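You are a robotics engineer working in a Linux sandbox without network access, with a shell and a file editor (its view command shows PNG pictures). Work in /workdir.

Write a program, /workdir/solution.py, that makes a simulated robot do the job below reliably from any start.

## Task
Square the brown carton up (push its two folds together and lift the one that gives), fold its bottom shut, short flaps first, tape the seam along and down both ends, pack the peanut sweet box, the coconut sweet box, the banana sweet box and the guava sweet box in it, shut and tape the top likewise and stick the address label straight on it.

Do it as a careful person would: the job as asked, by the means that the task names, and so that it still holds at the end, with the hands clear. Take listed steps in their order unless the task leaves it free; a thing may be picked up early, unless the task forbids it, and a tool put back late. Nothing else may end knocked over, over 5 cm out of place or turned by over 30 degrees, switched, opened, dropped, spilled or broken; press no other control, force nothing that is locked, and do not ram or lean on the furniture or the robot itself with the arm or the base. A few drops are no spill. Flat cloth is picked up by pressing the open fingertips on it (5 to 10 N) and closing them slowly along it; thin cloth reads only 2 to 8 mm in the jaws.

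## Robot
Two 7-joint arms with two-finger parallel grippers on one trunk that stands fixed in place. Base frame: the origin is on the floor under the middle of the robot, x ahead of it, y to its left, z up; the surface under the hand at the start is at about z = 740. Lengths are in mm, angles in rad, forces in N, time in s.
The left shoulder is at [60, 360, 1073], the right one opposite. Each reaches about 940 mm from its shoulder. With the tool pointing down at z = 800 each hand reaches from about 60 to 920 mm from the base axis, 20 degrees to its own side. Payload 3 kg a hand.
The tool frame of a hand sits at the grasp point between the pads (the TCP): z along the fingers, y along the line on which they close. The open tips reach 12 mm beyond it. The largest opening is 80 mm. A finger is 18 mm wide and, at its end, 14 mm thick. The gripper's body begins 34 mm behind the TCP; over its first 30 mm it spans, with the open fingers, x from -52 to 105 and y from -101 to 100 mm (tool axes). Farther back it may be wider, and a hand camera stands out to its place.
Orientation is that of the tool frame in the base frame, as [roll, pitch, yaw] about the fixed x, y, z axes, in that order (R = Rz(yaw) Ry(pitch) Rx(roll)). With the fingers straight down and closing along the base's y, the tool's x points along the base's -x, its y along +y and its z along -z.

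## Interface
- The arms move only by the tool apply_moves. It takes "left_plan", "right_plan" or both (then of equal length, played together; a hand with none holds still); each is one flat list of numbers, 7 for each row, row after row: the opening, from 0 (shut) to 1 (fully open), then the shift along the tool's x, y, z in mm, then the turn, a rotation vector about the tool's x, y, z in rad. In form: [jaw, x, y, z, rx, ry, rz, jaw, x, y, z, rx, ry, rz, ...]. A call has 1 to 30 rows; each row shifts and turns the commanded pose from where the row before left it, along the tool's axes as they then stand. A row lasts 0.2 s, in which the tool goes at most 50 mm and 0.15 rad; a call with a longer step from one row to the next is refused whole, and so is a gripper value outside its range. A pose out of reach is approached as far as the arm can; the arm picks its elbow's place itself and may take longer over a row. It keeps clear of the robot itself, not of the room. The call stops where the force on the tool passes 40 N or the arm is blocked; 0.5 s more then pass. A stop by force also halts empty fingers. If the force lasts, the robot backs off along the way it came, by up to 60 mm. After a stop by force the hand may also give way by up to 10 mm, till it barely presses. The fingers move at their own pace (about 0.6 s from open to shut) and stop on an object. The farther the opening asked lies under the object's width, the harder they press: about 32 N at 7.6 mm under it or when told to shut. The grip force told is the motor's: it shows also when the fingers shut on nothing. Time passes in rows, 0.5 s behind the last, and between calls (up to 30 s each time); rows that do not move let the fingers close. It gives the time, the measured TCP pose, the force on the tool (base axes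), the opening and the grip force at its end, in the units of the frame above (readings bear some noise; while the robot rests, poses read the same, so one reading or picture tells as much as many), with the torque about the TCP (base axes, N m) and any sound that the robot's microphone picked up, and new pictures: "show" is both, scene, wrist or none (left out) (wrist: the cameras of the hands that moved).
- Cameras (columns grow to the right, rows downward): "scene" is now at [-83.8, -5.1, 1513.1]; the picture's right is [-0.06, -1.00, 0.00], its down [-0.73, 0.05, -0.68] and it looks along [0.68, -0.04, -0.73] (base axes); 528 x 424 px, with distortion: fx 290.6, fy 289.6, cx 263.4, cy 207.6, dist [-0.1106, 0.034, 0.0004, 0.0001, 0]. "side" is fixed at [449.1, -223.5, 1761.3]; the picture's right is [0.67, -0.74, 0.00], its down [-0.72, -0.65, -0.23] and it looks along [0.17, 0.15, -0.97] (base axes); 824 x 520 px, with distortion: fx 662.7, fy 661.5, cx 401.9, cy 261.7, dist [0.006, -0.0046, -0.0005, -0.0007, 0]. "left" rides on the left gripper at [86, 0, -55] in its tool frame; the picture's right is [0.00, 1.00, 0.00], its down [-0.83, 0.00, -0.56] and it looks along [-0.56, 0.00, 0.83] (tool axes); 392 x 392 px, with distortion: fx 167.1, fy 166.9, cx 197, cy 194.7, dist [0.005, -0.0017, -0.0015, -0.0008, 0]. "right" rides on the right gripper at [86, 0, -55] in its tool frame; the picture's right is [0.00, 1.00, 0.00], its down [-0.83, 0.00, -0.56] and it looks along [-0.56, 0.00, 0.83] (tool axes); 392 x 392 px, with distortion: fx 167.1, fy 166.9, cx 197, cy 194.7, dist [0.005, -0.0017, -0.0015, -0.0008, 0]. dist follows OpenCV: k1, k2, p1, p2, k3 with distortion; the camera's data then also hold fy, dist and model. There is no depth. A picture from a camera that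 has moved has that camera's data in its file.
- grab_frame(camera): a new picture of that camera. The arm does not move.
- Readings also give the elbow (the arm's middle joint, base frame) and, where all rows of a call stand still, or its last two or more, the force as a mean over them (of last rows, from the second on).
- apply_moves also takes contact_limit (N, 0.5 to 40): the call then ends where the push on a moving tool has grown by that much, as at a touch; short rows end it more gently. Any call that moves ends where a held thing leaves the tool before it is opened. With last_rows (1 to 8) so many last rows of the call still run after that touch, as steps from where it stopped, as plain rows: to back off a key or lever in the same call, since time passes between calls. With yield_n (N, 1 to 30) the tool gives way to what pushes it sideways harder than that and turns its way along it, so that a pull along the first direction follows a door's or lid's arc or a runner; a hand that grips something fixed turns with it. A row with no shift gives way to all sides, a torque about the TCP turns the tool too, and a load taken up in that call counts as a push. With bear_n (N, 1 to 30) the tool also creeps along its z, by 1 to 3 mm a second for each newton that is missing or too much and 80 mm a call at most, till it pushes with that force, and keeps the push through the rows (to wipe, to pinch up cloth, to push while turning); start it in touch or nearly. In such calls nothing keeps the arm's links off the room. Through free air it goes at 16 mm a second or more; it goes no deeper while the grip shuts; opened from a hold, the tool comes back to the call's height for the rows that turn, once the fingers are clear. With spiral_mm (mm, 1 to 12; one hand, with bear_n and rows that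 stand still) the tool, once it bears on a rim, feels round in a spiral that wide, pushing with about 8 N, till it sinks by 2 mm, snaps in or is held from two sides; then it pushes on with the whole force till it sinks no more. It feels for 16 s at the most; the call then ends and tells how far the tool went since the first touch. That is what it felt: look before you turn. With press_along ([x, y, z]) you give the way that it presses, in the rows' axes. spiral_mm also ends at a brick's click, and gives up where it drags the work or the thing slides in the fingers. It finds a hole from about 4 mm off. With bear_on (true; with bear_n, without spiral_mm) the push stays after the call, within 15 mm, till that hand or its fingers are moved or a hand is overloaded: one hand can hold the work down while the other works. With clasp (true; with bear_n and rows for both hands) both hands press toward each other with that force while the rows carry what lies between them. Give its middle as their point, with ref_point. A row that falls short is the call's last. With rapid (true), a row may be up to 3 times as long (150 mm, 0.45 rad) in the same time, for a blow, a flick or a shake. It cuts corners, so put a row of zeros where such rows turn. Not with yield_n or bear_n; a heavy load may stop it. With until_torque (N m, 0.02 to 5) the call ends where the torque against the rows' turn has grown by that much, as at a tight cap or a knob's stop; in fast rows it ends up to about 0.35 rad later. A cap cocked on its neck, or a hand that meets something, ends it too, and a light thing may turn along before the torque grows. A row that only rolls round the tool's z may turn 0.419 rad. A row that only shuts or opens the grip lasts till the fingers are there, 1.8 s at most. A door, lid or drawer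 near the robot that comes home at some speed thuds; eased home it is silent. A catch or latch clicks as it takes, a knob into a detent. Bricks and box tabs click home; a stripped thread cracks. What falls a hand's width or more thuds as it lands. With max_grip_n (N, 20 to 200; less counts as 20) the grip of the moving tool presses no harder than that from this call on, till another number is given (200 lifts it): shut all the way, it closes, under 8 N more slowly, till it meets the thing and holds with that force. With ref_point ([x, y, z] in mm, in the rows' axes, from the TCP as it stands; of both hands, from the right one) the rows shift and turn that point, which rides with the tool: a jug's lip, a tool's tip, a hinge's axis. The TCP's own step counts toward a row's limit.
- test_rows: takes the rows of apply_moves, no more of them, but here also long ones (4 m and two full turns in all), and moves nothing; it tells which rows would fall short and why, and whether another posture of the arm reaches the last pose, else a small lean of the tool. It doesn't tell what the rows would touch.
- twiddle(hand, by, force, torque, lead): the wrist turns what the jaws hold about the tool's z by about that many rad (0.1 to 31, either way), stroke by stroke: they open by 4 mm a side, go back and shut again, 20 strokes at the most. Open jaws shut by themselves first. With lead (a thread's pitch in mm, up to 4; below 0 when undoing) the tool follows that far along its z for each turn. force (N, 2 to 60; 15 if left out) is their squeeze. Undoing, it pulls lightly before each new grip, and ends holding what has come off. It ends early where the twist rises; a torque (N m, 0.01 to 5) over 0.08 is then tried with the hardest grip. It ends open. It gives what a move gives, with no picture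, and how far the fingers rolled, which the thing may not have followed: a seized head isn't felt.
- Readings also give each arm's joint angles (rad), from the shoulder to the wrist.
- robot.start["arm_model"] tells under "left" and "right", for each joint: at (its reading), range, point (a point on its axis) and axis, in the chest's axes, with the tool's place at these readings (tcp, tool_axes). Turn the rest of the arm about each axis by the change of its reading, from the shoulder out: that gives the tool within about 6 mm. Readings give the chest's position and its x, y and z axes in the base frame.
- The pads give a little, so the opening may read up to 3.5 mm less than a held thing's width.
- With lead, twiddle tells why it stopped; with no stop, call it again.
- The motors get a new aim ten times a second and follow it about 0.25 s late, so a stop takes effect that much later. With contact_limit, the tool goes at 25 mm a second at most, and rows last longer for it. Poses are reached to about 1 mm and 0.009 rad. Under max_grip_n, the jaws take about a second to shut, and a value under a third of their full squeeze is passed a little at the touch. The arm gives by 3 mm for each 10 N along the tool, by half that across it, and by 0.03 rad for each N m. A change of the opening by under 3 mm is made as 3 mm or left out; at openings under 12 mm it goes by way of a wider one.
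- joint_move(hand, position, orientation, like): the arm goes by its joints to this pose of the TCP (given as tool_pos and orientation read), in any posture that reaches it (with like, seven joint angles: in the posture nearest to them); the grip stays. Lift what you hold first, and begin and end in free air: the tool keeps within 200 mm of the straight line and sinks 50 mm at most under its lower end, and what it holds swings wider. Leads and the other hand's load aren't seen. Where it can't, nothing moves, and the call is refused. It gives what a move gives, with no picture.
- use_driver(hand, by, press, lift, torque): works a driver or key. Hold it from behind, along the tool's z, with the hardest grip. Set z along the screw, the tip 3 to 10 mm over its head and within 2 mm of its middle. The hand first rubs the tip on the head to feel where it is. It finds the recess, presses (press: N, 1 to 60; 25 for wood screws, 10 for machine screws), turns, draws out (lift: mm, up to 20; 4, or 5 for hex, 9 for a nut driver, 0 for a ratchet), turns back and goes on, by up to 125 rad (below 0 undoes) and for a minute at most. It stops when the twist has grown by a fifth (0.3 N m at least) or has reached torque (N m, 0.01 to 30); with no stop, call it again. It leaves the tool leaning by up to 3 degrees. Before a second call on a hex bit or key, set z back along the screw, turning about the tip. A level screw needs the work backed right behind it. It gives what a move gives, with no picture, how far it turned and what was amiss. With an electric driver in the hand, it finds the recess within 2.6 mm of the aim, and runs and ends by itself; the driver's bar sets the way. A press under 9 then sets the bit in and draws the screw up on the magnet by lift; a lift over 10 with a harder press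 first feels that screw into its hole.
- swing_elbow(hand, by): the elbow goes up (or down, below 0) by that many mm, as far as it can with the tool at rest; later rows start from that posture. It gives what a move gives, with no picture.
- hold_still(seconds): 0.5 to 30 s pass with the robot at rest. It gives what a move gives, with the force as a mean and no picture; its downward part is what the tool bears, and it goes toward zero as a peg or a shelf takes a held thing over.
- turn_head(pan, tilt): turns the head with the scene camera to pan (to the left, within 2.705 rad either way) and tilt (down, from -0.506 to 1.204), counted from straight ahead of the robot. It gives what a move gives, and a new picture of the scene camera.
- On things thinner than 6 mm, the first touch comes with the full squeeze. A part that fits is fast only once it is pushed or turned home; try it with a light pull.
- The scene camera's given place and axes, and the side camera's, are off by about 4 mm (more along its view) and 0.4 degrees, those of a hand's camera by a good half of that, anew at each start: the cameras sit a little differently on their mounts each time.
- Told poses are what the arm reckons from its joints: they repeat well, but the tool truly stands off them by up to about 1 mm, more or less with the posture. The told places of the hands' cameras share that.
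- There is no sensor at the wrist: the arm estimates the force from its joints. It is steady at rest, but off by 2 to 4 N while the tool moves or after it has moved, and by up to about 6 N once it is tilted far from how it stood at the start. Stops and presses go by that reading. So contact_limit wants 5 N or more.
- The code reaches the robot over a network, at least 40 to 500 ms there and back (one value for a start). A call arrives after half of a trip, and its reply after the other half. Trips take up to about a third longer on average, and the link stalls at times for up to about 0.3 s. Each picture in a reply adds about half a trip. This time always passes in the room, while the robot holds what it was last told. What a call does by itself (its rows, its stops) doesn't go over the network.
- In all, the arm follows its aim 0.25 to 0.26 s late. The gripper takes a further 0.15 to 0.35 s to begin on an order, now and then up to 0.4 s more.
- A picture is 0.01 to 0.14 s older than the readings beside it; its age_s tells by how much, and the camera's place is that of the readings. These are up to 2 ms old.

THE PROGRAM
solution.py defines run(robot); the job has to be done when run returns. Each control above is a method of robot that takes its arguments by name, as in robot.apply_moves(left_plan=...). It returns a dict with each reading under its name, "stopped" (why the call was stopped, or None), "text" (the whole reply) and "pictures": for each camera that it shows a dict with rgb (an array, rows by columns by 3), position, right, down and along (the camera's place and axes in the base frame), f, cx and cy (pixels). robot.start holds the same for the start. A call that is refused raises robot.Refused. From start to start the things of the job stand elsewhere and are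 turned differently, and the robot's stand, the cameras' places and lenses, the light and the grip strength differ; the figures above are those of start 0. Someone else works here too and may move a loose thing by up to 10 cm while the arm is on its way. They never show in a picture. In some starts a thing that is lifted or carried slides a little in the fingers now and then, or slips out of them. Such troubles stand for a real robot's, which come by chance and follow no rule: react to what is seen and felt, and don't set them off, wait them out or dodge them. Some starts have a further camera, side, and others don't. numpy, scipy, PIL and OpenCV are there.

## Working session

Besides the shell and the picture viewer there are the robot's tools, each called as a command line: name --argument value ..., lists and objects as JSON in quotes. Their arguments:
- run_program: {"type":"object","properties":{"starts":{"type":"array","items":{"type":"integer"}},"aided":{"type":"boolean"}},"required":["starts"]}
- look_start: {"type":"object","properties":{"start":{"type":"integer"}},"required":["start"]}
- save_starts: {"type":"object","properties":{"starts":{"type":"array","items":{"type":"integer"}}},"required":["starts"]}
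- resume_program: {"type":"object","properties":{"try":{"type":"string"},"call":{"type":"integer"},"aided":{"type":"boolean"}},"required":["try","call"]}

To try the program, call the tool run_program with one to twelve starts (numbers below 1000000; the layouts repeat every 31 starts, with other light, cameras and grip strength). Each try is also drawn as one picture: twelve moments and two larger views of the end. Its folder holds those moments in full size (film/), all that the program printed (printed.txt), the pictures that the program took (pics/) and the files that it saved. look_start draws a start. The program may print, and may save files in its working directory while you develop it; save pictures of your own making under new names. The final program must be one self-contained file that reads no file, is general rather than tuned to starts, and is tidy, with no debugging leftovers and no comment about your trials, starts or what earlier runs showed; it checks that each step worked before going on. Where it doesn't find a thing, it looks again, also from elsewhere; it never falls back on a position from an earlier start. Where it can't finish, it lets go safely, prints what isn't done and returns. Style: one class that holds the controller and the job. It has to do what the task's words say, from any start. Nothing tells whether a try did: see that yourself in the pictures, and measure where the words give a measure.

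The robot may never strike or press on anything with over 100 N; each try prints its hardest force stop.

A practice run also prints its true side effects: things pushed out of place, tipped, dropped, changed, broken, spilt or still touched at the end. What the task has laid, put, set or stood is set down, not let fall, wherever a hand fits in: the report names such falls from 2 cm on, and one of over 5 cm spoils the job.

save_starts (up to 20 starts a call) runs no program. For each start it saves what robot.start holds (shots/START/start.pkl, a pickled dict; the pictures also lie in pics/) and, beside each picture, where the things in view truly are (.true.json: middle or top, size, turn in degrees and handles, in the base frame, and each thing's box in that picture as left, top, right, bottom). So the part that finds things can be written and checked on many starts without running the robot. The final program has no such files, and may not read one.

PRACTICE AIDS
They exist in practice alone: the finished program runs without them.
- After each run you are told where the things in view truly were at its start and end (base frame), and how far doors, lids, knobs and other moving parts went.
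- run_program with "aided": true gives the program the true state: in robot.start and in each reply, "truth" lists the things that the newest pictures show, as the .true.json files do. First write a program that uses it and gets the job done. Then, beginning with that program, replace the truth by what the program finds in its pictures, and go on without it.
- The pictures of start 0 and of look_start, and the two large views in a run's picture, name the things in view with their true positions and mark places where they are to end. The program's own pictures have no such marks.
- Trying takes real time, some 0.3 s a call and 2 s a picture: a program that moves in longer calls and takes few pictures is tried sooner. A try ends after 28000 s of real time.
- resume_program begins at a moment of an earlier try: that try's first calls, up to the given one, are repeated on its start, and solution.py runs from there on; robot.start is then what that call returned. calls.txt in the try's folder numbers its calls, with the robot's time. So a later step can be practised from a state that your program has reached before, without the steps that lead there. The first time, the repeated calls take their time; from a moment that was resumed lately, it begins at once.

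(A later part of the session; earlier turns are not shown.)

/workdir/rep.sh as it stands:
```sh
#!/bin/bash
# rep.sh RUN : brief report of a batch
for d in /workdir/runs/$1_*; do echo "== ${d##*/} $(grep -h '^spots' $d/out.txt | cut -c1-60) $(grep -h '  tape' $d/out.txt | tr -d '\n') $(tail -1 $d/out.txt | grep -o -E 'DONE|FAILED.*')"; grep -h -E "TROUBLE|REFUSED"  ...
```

```bash
cd /workdir; ./rep.sh 101 5
```

```text
== 101_start101 spots [ 610. -300.] [ 615. -135.] edge 500.0 ['peanut', 'ban  FAILED square_up
TROUBLE 214 find:731<lay_flat:901 the flat cannot be seen clearly
TROUBLE 258 find:731<lay_flat:901 the flat cannot be seen clearly
TROUBLE 302 find:731<lay_flat:901 the flat cannot be seen clearly
TROUBLE 346 find:731<lay_flat:901 the flat cannot be seen clearly
TROUBLE 390 find:731<lay_flat:901 the flat cannot be seen clearly
== 101_start103 spots [ 564. -120.] [ 565. -195.] edge 404.0 ['peanut']   tape True rrrrrrrrrrrrrrrs  tape True rrrrrrrrrrrrrrs DONE
== 101_start104   FAILED survey
TROUBLE 37 find:731<survey:746 the gun cannot be seen clearly
TROUBLE 90 find:731<survey:746 the gun cannot be seen clearly
TROUBLE 143 find:731<survey:746 the gun cannot be seen clearly
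TROUBLE 197 find:731<survey:746 the gun cannot be seen clearly
TROUBLE 250 find:731<survey:746 the gun cannot be seen clearly
== 101_start105 spots [ 608. -240.] [ 563. -195.] edge 448.0 []   tape True rrrrrrrrrrrrrs  tape True rrrrrrrrrrrrrs DONE
== 101_start106 spots [ 600. -300.] [ 555. -210.] edge 440.0 ['peanut']  FAILED tape
TROUBLE 52 set_down:1405<set_aside:1428 row 12 (left hand): the held thing left the tool
TROUBLE 338 bear:505<press:523 row 2 (right hand): force at 40 N 
TROUBLE 418 run_tape:1268<run_tape:1686 row 13 (right hand): force at 40 N 
TROUBLE 578 search:716<find:728 not found: gun
TROUBLE 650 search:716<find:728 not found: gun
== 101_start107 spots [ 631. -260.] [ 611. -150.] edge 496.0 ['peanut', 'ban   tape True rrrrrrrrrrrrrrs  tape True rrrrrrrrrrrrrs FAILED lay_label
TROUBLE 45 take_sweet:1394<set_aside:1426 row 9 (left hand): the force on the tool changed by as much as was asked; the commanded pose now lies on the
TROUBLE 47 retreat:551<persist:1567 row 1 (left hand): force at 40 N 
TROUBLE 735 take_label:1495<lay_label:1504 row 4 (left hand): the force on the tool changed by as much as was asked; the commanded pose now lies on th
TROUBLE 764 take_label:1495<lay_label:1504 row 4 (left hand): the force on the tool changed by as much as was asked; the commanded pose now lies on th
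TROUBLE 793 take_label:1495<lay_label:1504 row 4 (left hand): the force on the tool changed by as much as was asked; the commanded pose now lies on th
== 101_start108 spots [ 583. -340.] [ 533. -225.] edge 448.0 []   tape True rrrrrrrrrrrrr  tape True rrrrrrrrrrrrrs DONE
TROUBLE 74 bear:505<press:523 row 1 (left hand): force at 40 N 
TROUBLE 78 bear:505<press:523 row 1 (left hand): force at 40 N 
TROUBLE 80 bear:505<press:523 row 2 (left hand): force at 40 N 
TROUBLE 82 bear:505<press:523 row 2 (left hand): force at 40 N 
TROUBLE 355 take_gun:1213<take_gun:1683 row 6 (right hand): the held thing left the tool
== 101_start109 spots [ 591. -320.] [ 571. -195.] edge 456.0 ['peanut']   tape True rrrrrrrrrrrrrrs FAILED coconut
TROUBLE 517 put_sweet:1449<pack:1475 row 19 (left hand): the held thing left the tool
TROUBLE 553 drag:863<pull_clear:893 the left hand would meet the flaps
TROUBLE 580 drag:863<pull_clear:893 the left hand would meet the flaps
TROUBLE 606 drag:863<pull_clear:893 the left hand would meet the flaps
TROUBLE 633 drag:863<pull_clear:893 the left hand would meet the flaps
== 101_start94 spots [ 627. -280.] [ 577. -195.] edge 492.0 ['peanut']   tape True rrrrrrrrrrrrrrrs  tape True rrrrrrrrrrrrrrrs DONE
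TROUBLE 492 take_sweet:1394<pack:1472 row 9 (left hand): the force on the tool changed by as much as was asked; the commanded pose now lies on the row
== 101_start95 spots [ 589. -240.] [ 604. -150.] edge 504.0 []   tape True rrrrrrrrrrrrrs  tape True rrrrrrrrrrrrrrs DONE
TROUBLE 61 set_down:1406<set_aside:1428 row 8 (left hand): force at 40 N 
TROUBLE 546 take_sweet:1400<pack:1472 row 6 (left hand): the held thing left the tool
== 101_start98 spots [ 545. -360.] [ 545. -240.] edge 460.0 []   tape True rrrrrrrrrrrrrrs  tape True rrrrrrrrrrrrrrs DONE
TROUBLE 524 put_sweet:1455<pack:1475 out of reach: left hand would fall short: row 4 (row 4: the arm is stretched; short by 11.0 mm and 0.0 rad; no cl
== 101_start99 spots [ 646. -220.] [ 621. -135.] edge 536.0 []  FAILED square_up
TROUBLE 173 find:731<lay_flat:901 the flat cannot be seen clearly
TROUBLE 217 find:731<lay_flat:901 the flat cannot be seen clearly
TROUBLE 261 find:731<lay_flat:901 the flat cannot be seen clearly
TROUBLE 305 find:731<lay_flat:901 the flat cannot be seen clearly
TROUBLE 349 find:731<lay_flat:901 the flat cannot be seen clearly
```

```bash
cd /workdir; for s in 99 101; do grep -B9 -m1 TROUBLE runs/101_start$s/out.txt | cut -c1-110; done; grep -B9 -m1 TROUBLE runs/101_start104/out.txt | cut -c1-110; ls runs/101_start99/pics | sed -n '1,12p' | tr '\n' ' '; head -12 runs/101_start99/calls.txt; cat runs/101_start99/pics/$(ls runs/101_start99/pics | grep -v true | grep json | sed -n 8p)
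```

```text
  #159 see flat True 0.94 [ 641.  -213.9] -86.0 
  #162 see peanut True 0.80 [620.6 148.4] -3.2 err [-0.4 -1.6] -2.2
  #162 see banana True 0.87 [745.8  74.6] 88.5 err [0.8 1.6] -1.5
  #162 see flat False 0.34 [ 641.  -213.9] -86.0 
  #166 see flat True 0.94 [ 640.9 -214.4] -85.7 
  #169 see peanut True 0.79 [620.8 147.5] 175.9 err [-0.2 -2.5] -3.1
  #169 see banana True 0.87 [745.9  73.8] 89.3 err [0.9 0.8] -0.7
  #169 see flat False 0.33 [ 640.9 -214.4] -85.7 
  #173 see flat True 0.94 [ 641.  -214.2] -85.6 
TROUBLE 173 find:731<lay_flat:901 the flat cannot be seen clearly
  #189 see peanut True 0.70 [756.3 179.8] 83.9 err [-2.7  4.8] -6.1
  #189 see flat False 0.36 [ 610. -300.] -88.3 
  #193 see flat True 0.92 [ 615.5 -308.9] -89.3 
  #196 see flat False 0.41 [ 615.5 -308.9] -89.3 
  #200 see flat True 0.93 [ 615.6 -309. ] -89.4 
  #203 see flat False 0.39 [ 615.6 -309. ] -89.4 
  #207 see flat True 0.93 [ 615.8 -309.3] -89.5 
  #210 see flat False 0.40 [ 615.8 -309.3] -89.5 
  #214 see flat True 0.93 [ 615.5 -308.9] -89.3 
TROUBLE 214 find:731<lay_flat:901 the flat cannot be seen clearly
  #9 see guava True 0.93 [550.2  46.4] 70.9 err [10.2  2.4] 1.9
  #12 see gun False 0.37 [ 690.7 -503.3] -6.5 err [14.7 -2.3] -0.5
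  #16 see gun True 0.78 [ 690.2 -503.3] -6.4 err [14.2 -2.3] -0.4
  #19 see gun False 0.37 [ 690.2 -503.3] -6.4 err [14.2 -2.3] -0.4
  #23 see gun True 0.78 [ 690.2 -503.3] -6.4 err [14.2 -2.3] -0.4
  #26 see gun False 0.37 [ 690.2 -503.3] -6.4 err [14.2 -2.3] -0.4
  #30 see gun True 0.78 [ 690.3 -503. ] -6.4 err [14.3 -2. ] -0.4
  #33 see gun False 0.38 [ 690.3 -503. ] -6.4 err [14.3 -2. ] -0.4
  #37 see gun True 0.78 [ 690.2 -503.1] -6.5 err [14.2 -2.1] -0.5
TROUBLE 37 find:731<survey:746 the gun cannot be seen clearly
000_left.json 000_left.png 000_right.json 000_right.png 000_scene.json 000_scene.png 000_side.json 000_side.png 003_scene.json 003_scene.png 004_scene.json 004_scene.png 1 0.1 s test_rows
2 3.1 s apply_moves
3 4.4 s turn_head
4 4.6 s grab_frame
5 4.9 s grab_frame
6 5.1 s test_rows
7 6.4 s apply_moves
8 7.5 s turn_head
9 7.7 s grab_frame
10 8.3 s test_rows
11 11.3 s apply_moves
12 11.4 s grab_frame
{"position": [-83.4, -12.2, 1515.0], "right": [-0.1493, -0.9888, 0.0], "down": [-0.7086, 0.107, -0.6975], "along": [0.6897, -0.1041, -0.7166], "f": 232.8, "cx": 263.4, "cy": 207.6, "fy": 232.0, "dist": [-0.1106, 0.034, 0.0004, 0.0001, 0], "model": "radial", "age_s": 0.045}
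```

```bash
cd /workdir; ls; wc -l src/*.py
```

```text
__pycache__
aid.py
data.py
dev.py
dry.py
exp
kin.py
last.sh
lay.py
layouts.pkl
laytab.py
lib.py
m4.py
m5.py
mk
mk.sh
mock.py
mont.py
off.py
pic.py
pics
rep.sh
runs
shots
sim.py
simall.sh
solution.py
src
src_old
start0
t1.py
v
vis.py
  225 src/a_head.py
  137 src/a_see.py
  192 src/c_motion.py
  244 src/d_look.py
  251 src/d_square.py
  262 src/e_flaps.py
   46 src/f_late.py
  126 src/g_pack.py
   59 src/h_label.py
   35 src/y_run.py
    4 src/z_tail.py
 1581 total
```

```bash
cd /workdir; cat src/a_head.py src/a_see.py
```

```text
"""Square, close, tape, pack and label a carton with two arms.

Lengths are in mm, forces in N and angles in degrees; poses are 4 x 4 matrices in the base frame.
"""
from contextlib import suppress
from functools import partial
from itertools import product
from types import SimpleNamespace

import cv2
import numpy as np
from scipy.ndimage import binary_erosion, binary_fill_holes
from scipy.optimize import minimize
from scipy.spatial.transform import Rotation

HANDS = ('left', 'right')
SIDE = {'left': 1, 'right': -1}
X, Y, UP = np.eye(3)
TABLE = 740.0

# How far an arm gives for each newton, the push that ends a careful approach, and how often a step is tried.
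GIVE, TOUCH, TRIES = 0.3, 10, 5

# The carton: half its inner length and width, the board, the flaps and their hinges' distance from its middle.
HALF_LENGTH, HALF_WIDTH, BOARD, FLAP = 105.0, 75.0, 3.5, 76.0
LONG_HINGE, SHORT_HINGE = 51.0, 47.0
LID = LONG_HINGE + BOARD / 2
FLAT = (360, 250, 8)

# Squaring up: the fingertips that lift the fold and press on the tube, and how far the carton slides to the right.
HOOK, THUMB, CARRY = np.array([-9, -40, 12]), np.array([-9, 40, 12]), 127

# The tape gun in its own frame: the roller's middle and radius, and where the handle is taken.
ROLLER, ROLLER_RADIUS, GUN_GRIP = np.array([141.4, -49.6, 0.0]), 12.3, (-40, -17.5, 7)
GUN_HEIGHT, HUB, HANDLE = TABLE + 29, (35.5, 11, 27), ((127, 20, 26), (-87.5, -17, 0))

LABEL, FEEDER = (100, 64), (118, 120, 75)
SWEETS = {'peanut': (85, 52, 38), 'coconut': (80, 55, 34), 'banana': (88, 48, 30), 'guava': (75, 50, 36)}
PACKING_PITCH, ASIDE_PITCHES = {'peanut': -28, 'coconut': -28, 'banana': 0, 'guava': 0}, (0, 16)

# The boxes that the gun, the label on its feeder and the carton fill, in their own frames: middle and size.
PARTS = {'gun': {'gun': ((70, -30, 0), (168, 66, 58)), 'roll': ((37, 12, 0), (104, 104, 58)), 'handle': ((-85, -17.5, 0), (136, 24, 36))},
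         'label': {'label': ((0, 0, 0), (*LABEL, 2)), 'feeder': ((33, 0, -FEEDER[2] / 2), FEEDER)},
         'flat': {'flat': ((0, 0, 4), FLAT)},
         'carton': {'carton': ((0, 0, 90), (225, 165, 180)), 'flaps': ((0, 0, 135), (215, 275, 65))}}

# Colours relative to the table's: the hues they lie between and their least strength.
COLOURS = {'card': (-72, -28, 0.24), 'gun': (-20, 14, 0.5), 'handle': (-25, 25, 0.3), 'peanut': (-92, -66, 0.7),
           'coconut': (125, 180, 0.28), 'banana': (-150, -98, 0.33), 'guava': (4, 40, 0.33),
           'cream': (-105, -70, 0.27), 'brown': (-70, -20, 0.55)}
BANDS = {'peanut': 'brown', 'coconut': 'white', 'banana': 'cream', 'guava': 'white'}

# The size of an arm's housing at its shoulder.
SHOULDER = (125, 265, 400)

# The hand's body, block, camera and wrist as boxes in the tool frame.
HAND_PARTS = [((-20, -102, -60), (20, 102, -35)), ((-30, -102, -105), (30, 102, -60)), ((-53, -16, -84), (-30, 16, -46)),
              ((30, -20, -83), (108, 20, -46)), ((-45, -45, -250), (45, 45, -115)), ((-20, -100, -160), (20, -45, -120))]


class Trouble(Exception):
    """A step did not work."""


def vec(*values):
    return np.array(values, float)


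def first(entry):
    return entry[0]


def unit(v):
    return np.asarray(v, float) / np.linalg.norm(v)


def sin(degrees):
    return np.sin(np.radians(degrees))


def cos(degrees):
    return np.cos(np.radians(degrees))


def wrap(degrees, period=360):
    return (degrees + period / 2) % period - period / 2


def heading(v):
    return np.degrees(np.arctan2(v[1], v[0]))


def spin(axis, degrees):
    return cv2.Rodrigues(np.radians(degrees) * np.asarray(axis, float))[0]


def aim(z, x):
    """The orientation with this z axis and its x axis as near to x as can be."""
    z = unit(z)
    x = unit(x - z * (x @ z))
    return np.column_stack([x, np.cross(z, x), z])


def tool(yaw=0.0, pitch=0.0):
    """The fingers pointing down and pitched toward the heading yaw, the camera behind them."""
    return spin(UP, yaw) @ spin(Y, -pitch) @ aim(-UP, -X)


def pose(point, orientation=np.eye(3)):
    frame = np.eye(4)
    frame[:3, :3], frame[:3, 3] = orientation, point
    return frame


def place(frame, points):
    return np.asarray(points, float) @ frame[:3, :3].T + frame[:3, 3]


def shift(frame, by):
    return pose(frame[:3, 3] + by, frame[:3, :3])


def turn_about(frame, point, axis, degrees):
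    rotation = spin(axis, degrees)
    return pose(point + rotation @ (frame[:3, 3] - point), rotation @ frame[:3, :3])


def turn_between(a, b):
    return Rotation.from_matrix(a[:3, :3].T @ b[:3, :3]).as_rotvec()


def offset(a, b):
    """The distance and the angle between two frames."""
    return np.linalg.norm(a[:3, 3] - b[:3, 3]), np.degrees(np.linalg.norm(turn_between(a, b)))


def yaw_of(frame):
    """The heading of a tool's pose once its fingers are swung straight down."""
    swing = Rotation.align_vectors([-UP], [frame[:3, 2]])[0]
    return heading(swing.apply(-frame[:3, 0]))


def wrist_yaw(hand, yaw):
    """A tool's heading, counted within the range through which the hand's wrist turns."""
    return wrap(yaw + 45 * SIDE[hand]) - 45 * SIDE[hand]


def shoulder(hand):
    return vec(60, 360 * SIDE[hand], 1073)


def slack(hand, frame):
    """How much farther the arm could stretch in this pose of its tool."""
    back = shoulder(hand) - place(frame, (0, 0, -210))
    return 715 - np.linalg.norm(back - 88 * unit(back - frame[:3, 2] * (back @ frame[:3, 2])))


def lattice(low, high, pitch=14):
    """Points spread over the faces of a box."""
    axes = [np.linspace(a, b, int(np.ceil((b - a) / pitch)) + 1) for a, b in zip(low, high)]
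    points = np.stack(np.meshgrid(*axes), -1).reshape(-1, 3)
    return points[((points == low) | (points == high)).any(1)]


def footprint(frame, length, width):
    """Points that fill a rectangle on the table."""
    xs, ys = (np.linspace(-half, half, int(half // 14) + 2) for half in (length / 2, width / 2))
    return place(level(*frame[:2, 3], heading(frame[:3, 0]), TABLE + 10), [(x, y, 0) for x in xs for y in ys])


def finger_points(jaw):
    return vec(*[(x, side * (40 * jaw + y), z) for x in (-9, 0, 9) for side in (-1, 1)
                 for z, thickness in ((12, 14), (0, 16), (-12, 19), (-24, 24), (-35, 26)) for y in (0, thickness)])


def box_distance(points, frame, size):
    """How far the nearest of the points lies outside a box; below zero inside it."""
    beyond = np.abs((points - frame[:3, 3]) @ frame[:3, :3]) - np.divide(size, 2)
    return (np.linalg.norm(np.maximum(beyond, 0), axis=-1) + np.minimum(beyond.max(-1), 0)).min()


def parts_of(name, frame):
    """The boxes, as frame and size, that a thing fills at this place."""
    parts = {name: ((0, 0, 0), SWEETS[name])} if name in SWEETS else PARTS[name]
    return {part: (frame @ pose(middle), size) for part, (middle, size) in parts.items()}


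def outline_of(name, pitch=20):
    """Points on the faces of a thing, in its own frame."""
    return np.vstack([place(frame, lattice(-vec(*size) / 2, vec(*size) / 2, pitch)) for frame, size in parts_of(name, np.eye(4)).values()])


def sweep(frames, points):
    return np.vstack([place(frame, points) for frame in frames])


def names_of(name):
    return list(PARTS.get(name, [name]))


def touching(orientation, point, normal, gap=0.0):
    """The tool's pose in which the fingertips just meet, at this point, a face with this outward normal."""
    tips = vec(*[(x, y, 12) for x in (-9, 9) for y in (-13 - gap / 2, 13 + gap / 2)]) @ orientation.T
    depth = tips @ normal
    return pose(point - tips[depth < depth.min() + 1.5].mean(0), orientation)


def on_flap(hinge, inward, angle, radius):
    """A point on the outer face of a flap that is folded inward by angle, and that face's normal."""
    normal = sin(angle) * UP - cos(angle) * inward
    return hinge + radius * (cos(angle) * UP + sin(angle) * inward) + BOARD / 2 * normal, normal


def look_pose(point, yaw, lean, distance):
    """The tool's pose in which its camera sees point, clear of the fingers, along a line that leans toward yaw."""
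    orientation = tool(yaw, lean - 12)
    return pose(point - distance * tool(yaw, lean)[:, 2] - orientation @ vec(86, 0, -55), orientation)


def gun_frame(roller, down, travel):
    """The gun's frame with its roller at this point, pointing along down and taping along travel."""
    y = -aim(down, travel)[:, 0]
    axes = np.column_stack([unit(down), y, np.cross(unit(down), y)])
    return pose(roller - axes @ ROLLER, axes)

def ramp(value, middle, width):
    return np.clip((value - middle) / width + 0.5, 0, 1)


def corners(size, middle=(0, 0, 0)):
    return vec(*[(x, y, z) for x in (-0.5, 0.5) for y in (-0.5, 0.5) for z in (-0.5, 0.5)]) * size + middle


def level(x, y, yaw, z=TABLE):
    return pose((x, y, z), spin(UP, yaw))


def project(view, points):
    """The pixels of points and their depths."""
    image = points @ view.matrix[:, :3].T + view.matrix[:, 3]
    return image[..., :2] / np.maximum(image[..., 2:], 15), image[..., 2]


def from_above(view, image, xs, ys, z):
    """An image of the view redrawn on a level grid, rows along x and columns along y."""
    grid = np.stack(np.broadcast_arrays(xs[:, None], ys[None], z), -1)
    return cv2.remap(np.float32(image * view.seen), np.float32(project(view, grid)[0]), None, cv2.INTER_LINEAR)


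def in_sight(view, shape):
    """The share of a shape's corners that the view shows."""
    columns, rows = np.int32(project(view, np.vstack(shape))[0]).T
    inside = (columns >= 0) & (columns < view.seen.shape[1]) & (rows >= 0) & (rows < view.seen.shape[0])
    return view.seen[rows[inside], columns[inside]].sum() / len(rows)


def colour(view, name):
    """How much each pixel shows the named colour, from 0 to 1."""
    if name == 'white':
        return ramp(view.light, 0.42, 0.25) * (1 - ramp(view.strength, 0.4, 0.15))
    if name in ('dark', 'black'):
        return 1 - ramp(view.light, -0.4 if name == 'dark' else -0.6, 0.25)
    if name == 'table':
        return (1 - ramp(view.strength, 0.09, 0.05)) * (1 - ramp(np.abs(view.light), 0.4, 0.15))
    low, high, least = COLOURS[name]
    return ramp(view.hue, low, 6) * (1 - ramp(view.hue, high, 6)) * ramp(view.strength, least, 0.6 * least)


def evidence(view, names):
    """From 1 where a pixel shows one of the colours to -1 where it shows none; 0 where it is hidden."""
    shown = np.max([colour(view, name) for name in names], 0)
    shown = cv2.morphologyEx(shown, cv2.MORPH_CLOSE, np.ones((3, 3), np.uint8))
    if 'card' in names:
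        shown = np.maximum(shown, binary_erosion(binary_fill_holes(shown > 0.5)))
    return (2 * shown - 1) * view.seen


def outline_score(views, images, shapes, margin):
    """A function that sums the views' images inside the outline of a shape (convex sets of points) near these shapes."""
    around = np.vstack([part + margin * way for shape in shapes for part in shape for way in (X, -X, Y, -Y)])
    crops = []
    for view, image in zip(views, images):
        pixels = project(view, around)[0]
        low, high = np.clip([pixels.min(0) - 3, pixels.max(0) + 4], 0, view.seen.shape[::-1]).astype(int)
        if (high - low).min() > 4:
            zoom = int(np.clip(420 // (high - low).max(), 1, 4))
            crop = np.float32(image[low[1]:high[1], low[0]:high[0]])
            crops.append((view, low - 0.5 + 0.5 / zoom, zoom, cv2.resize(crop, None, fx=zoom, fy=zoom)))

    def score(shape):
        total = 0.0
        for view, origin, zoom, crop in crops:
            mask = np.zeros(crop.shape, np.uint8)
            for part in shape:
                pixels = (project(view, part)[0] - origin) * zoom * 16
                cv2.fillConvexPoly(mask, cv2.convexHull(np.int32(np.round(pixels))), 1, shift=4)
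            total += cv2.mean(crop, mask)[0] * cv2.countNonZero(mask) / zoom ** 2
        return total

    return score


def agreement(views, images, shape):
    """The mean of the images over what the views show of a shape."""
    seen = outline_score(views, [view.seen for view in views], [shape], 5)(shape)
    return outline_score(views, images, [shape], 5)(shape) / max(seen, 30)


def fit(views, names, shape, starts, steps, margin=35):
    """The numbers with which shape best matches the colours, searched from the best starts, and the match, up to 1."""
    starts, steps, images = np.array(starts, float), np.array(steps, float), [evidence(view, names) for view in views]
    score = outline_score(views, images, [shape(*start) for start in starts], margin)

    def improve(numbers, scale):
        simplex = np.vstack([numbers / steps, numbers / steps + scale * np.eye(len(steps))])
        options = {'initial_simplex': simplex, 'xatol': 0.03 * scale, 'fatol': np.inf, 'maxfev': 70 * len(steps)}
        found = minimize(lambda scaled: -score(shape(*scaled * steps)), simplex[0], method='Nelder-Mead', options=options)
        return found.x * steps, -found.fun

    starts = sorted(starts, key=lambda start: -score(shape(*start)))[:3]
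    best = max((improve(start, 1) for start in starts), key=lambda found: found[1])[0]
    best = improve(improve(best, -0.6)[0], 0.3)[0]
    return best, agreement(views, images, shape(*best))


def box_shape(size, z):
    return lambda x, y, yaw: [place(level(x, y, yaw, z), corners(size))]


def gun_shape(x, y, yaw):
    """The red parts of the lying tape gun: its handle and the hub of its roll."""
    hub = HUB + vec(*[(35 * cos(angle), 35 * sin(angle), -1) for angle in range(0, 360, 20)])
    return [place(level(x, y, yaw, GUN_HEIGHT), part) for part in (corners(*HANDLE), hub)]


def tube_shape(x, y, yaw, angle):
    """The carton lying open on a long wall, its short walls at angle to the table."""
    lean = HALF_WIDTH * cos(angle)
    section = [(side * (HALF_LENGTH + BOARD) + top * lean, BOARD + (top + 1) * HALF_WIDTH * sin(angle) + top * BOARD)
               for side in (-1, 1) for top in (-1, 1)]
    return [place(level(x, y, yaw), [(along, end * (LONG_HINGE + FLAP), z) for along, z in section for end in (-1, 1)])]


def carton_shape(height):
    """The standing carton with its middle at this height and its upper flaps folded inward by their angles."""
    outer = vec(HALF_LENGTH + BOARD, HALF_WIDTH + BOARD, 0)
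    body = corners(2 * outer + (height - TABLE + LONG_HINGE) * UP, (TABLE - height + LONG_HINGE) / 2 * UP)

    def shape(x, y, yaw, left=0, right=0, near=0, far=0):
        parts = [body]
        for outward, angle, hinge in ((Y, left, LONG_HINGE), (-Y, right, LONG_HINGE), (-X, near, SHORT_HINGE), (X, far, SHORT_HINGE)):
            root = outward * (outer - BOARD / 2) + hinge * UP
            edge = np.cross(UP, outward) * (outer - BOARD - 1)
            angle = min(angle, 90)
            tip, normal = FLAP * (cos(angle) * UP - sin(angle) * outward), sin(angle) * UP + cos(angle) * outward
            parts.append(root + tip / 2 + corners((1, 2, BOARD)) @ vec(tip, edge, normal))
        frame = level(x, y, yaw, height)
        return [place(frame, part) for part in parts]

    return shape
```

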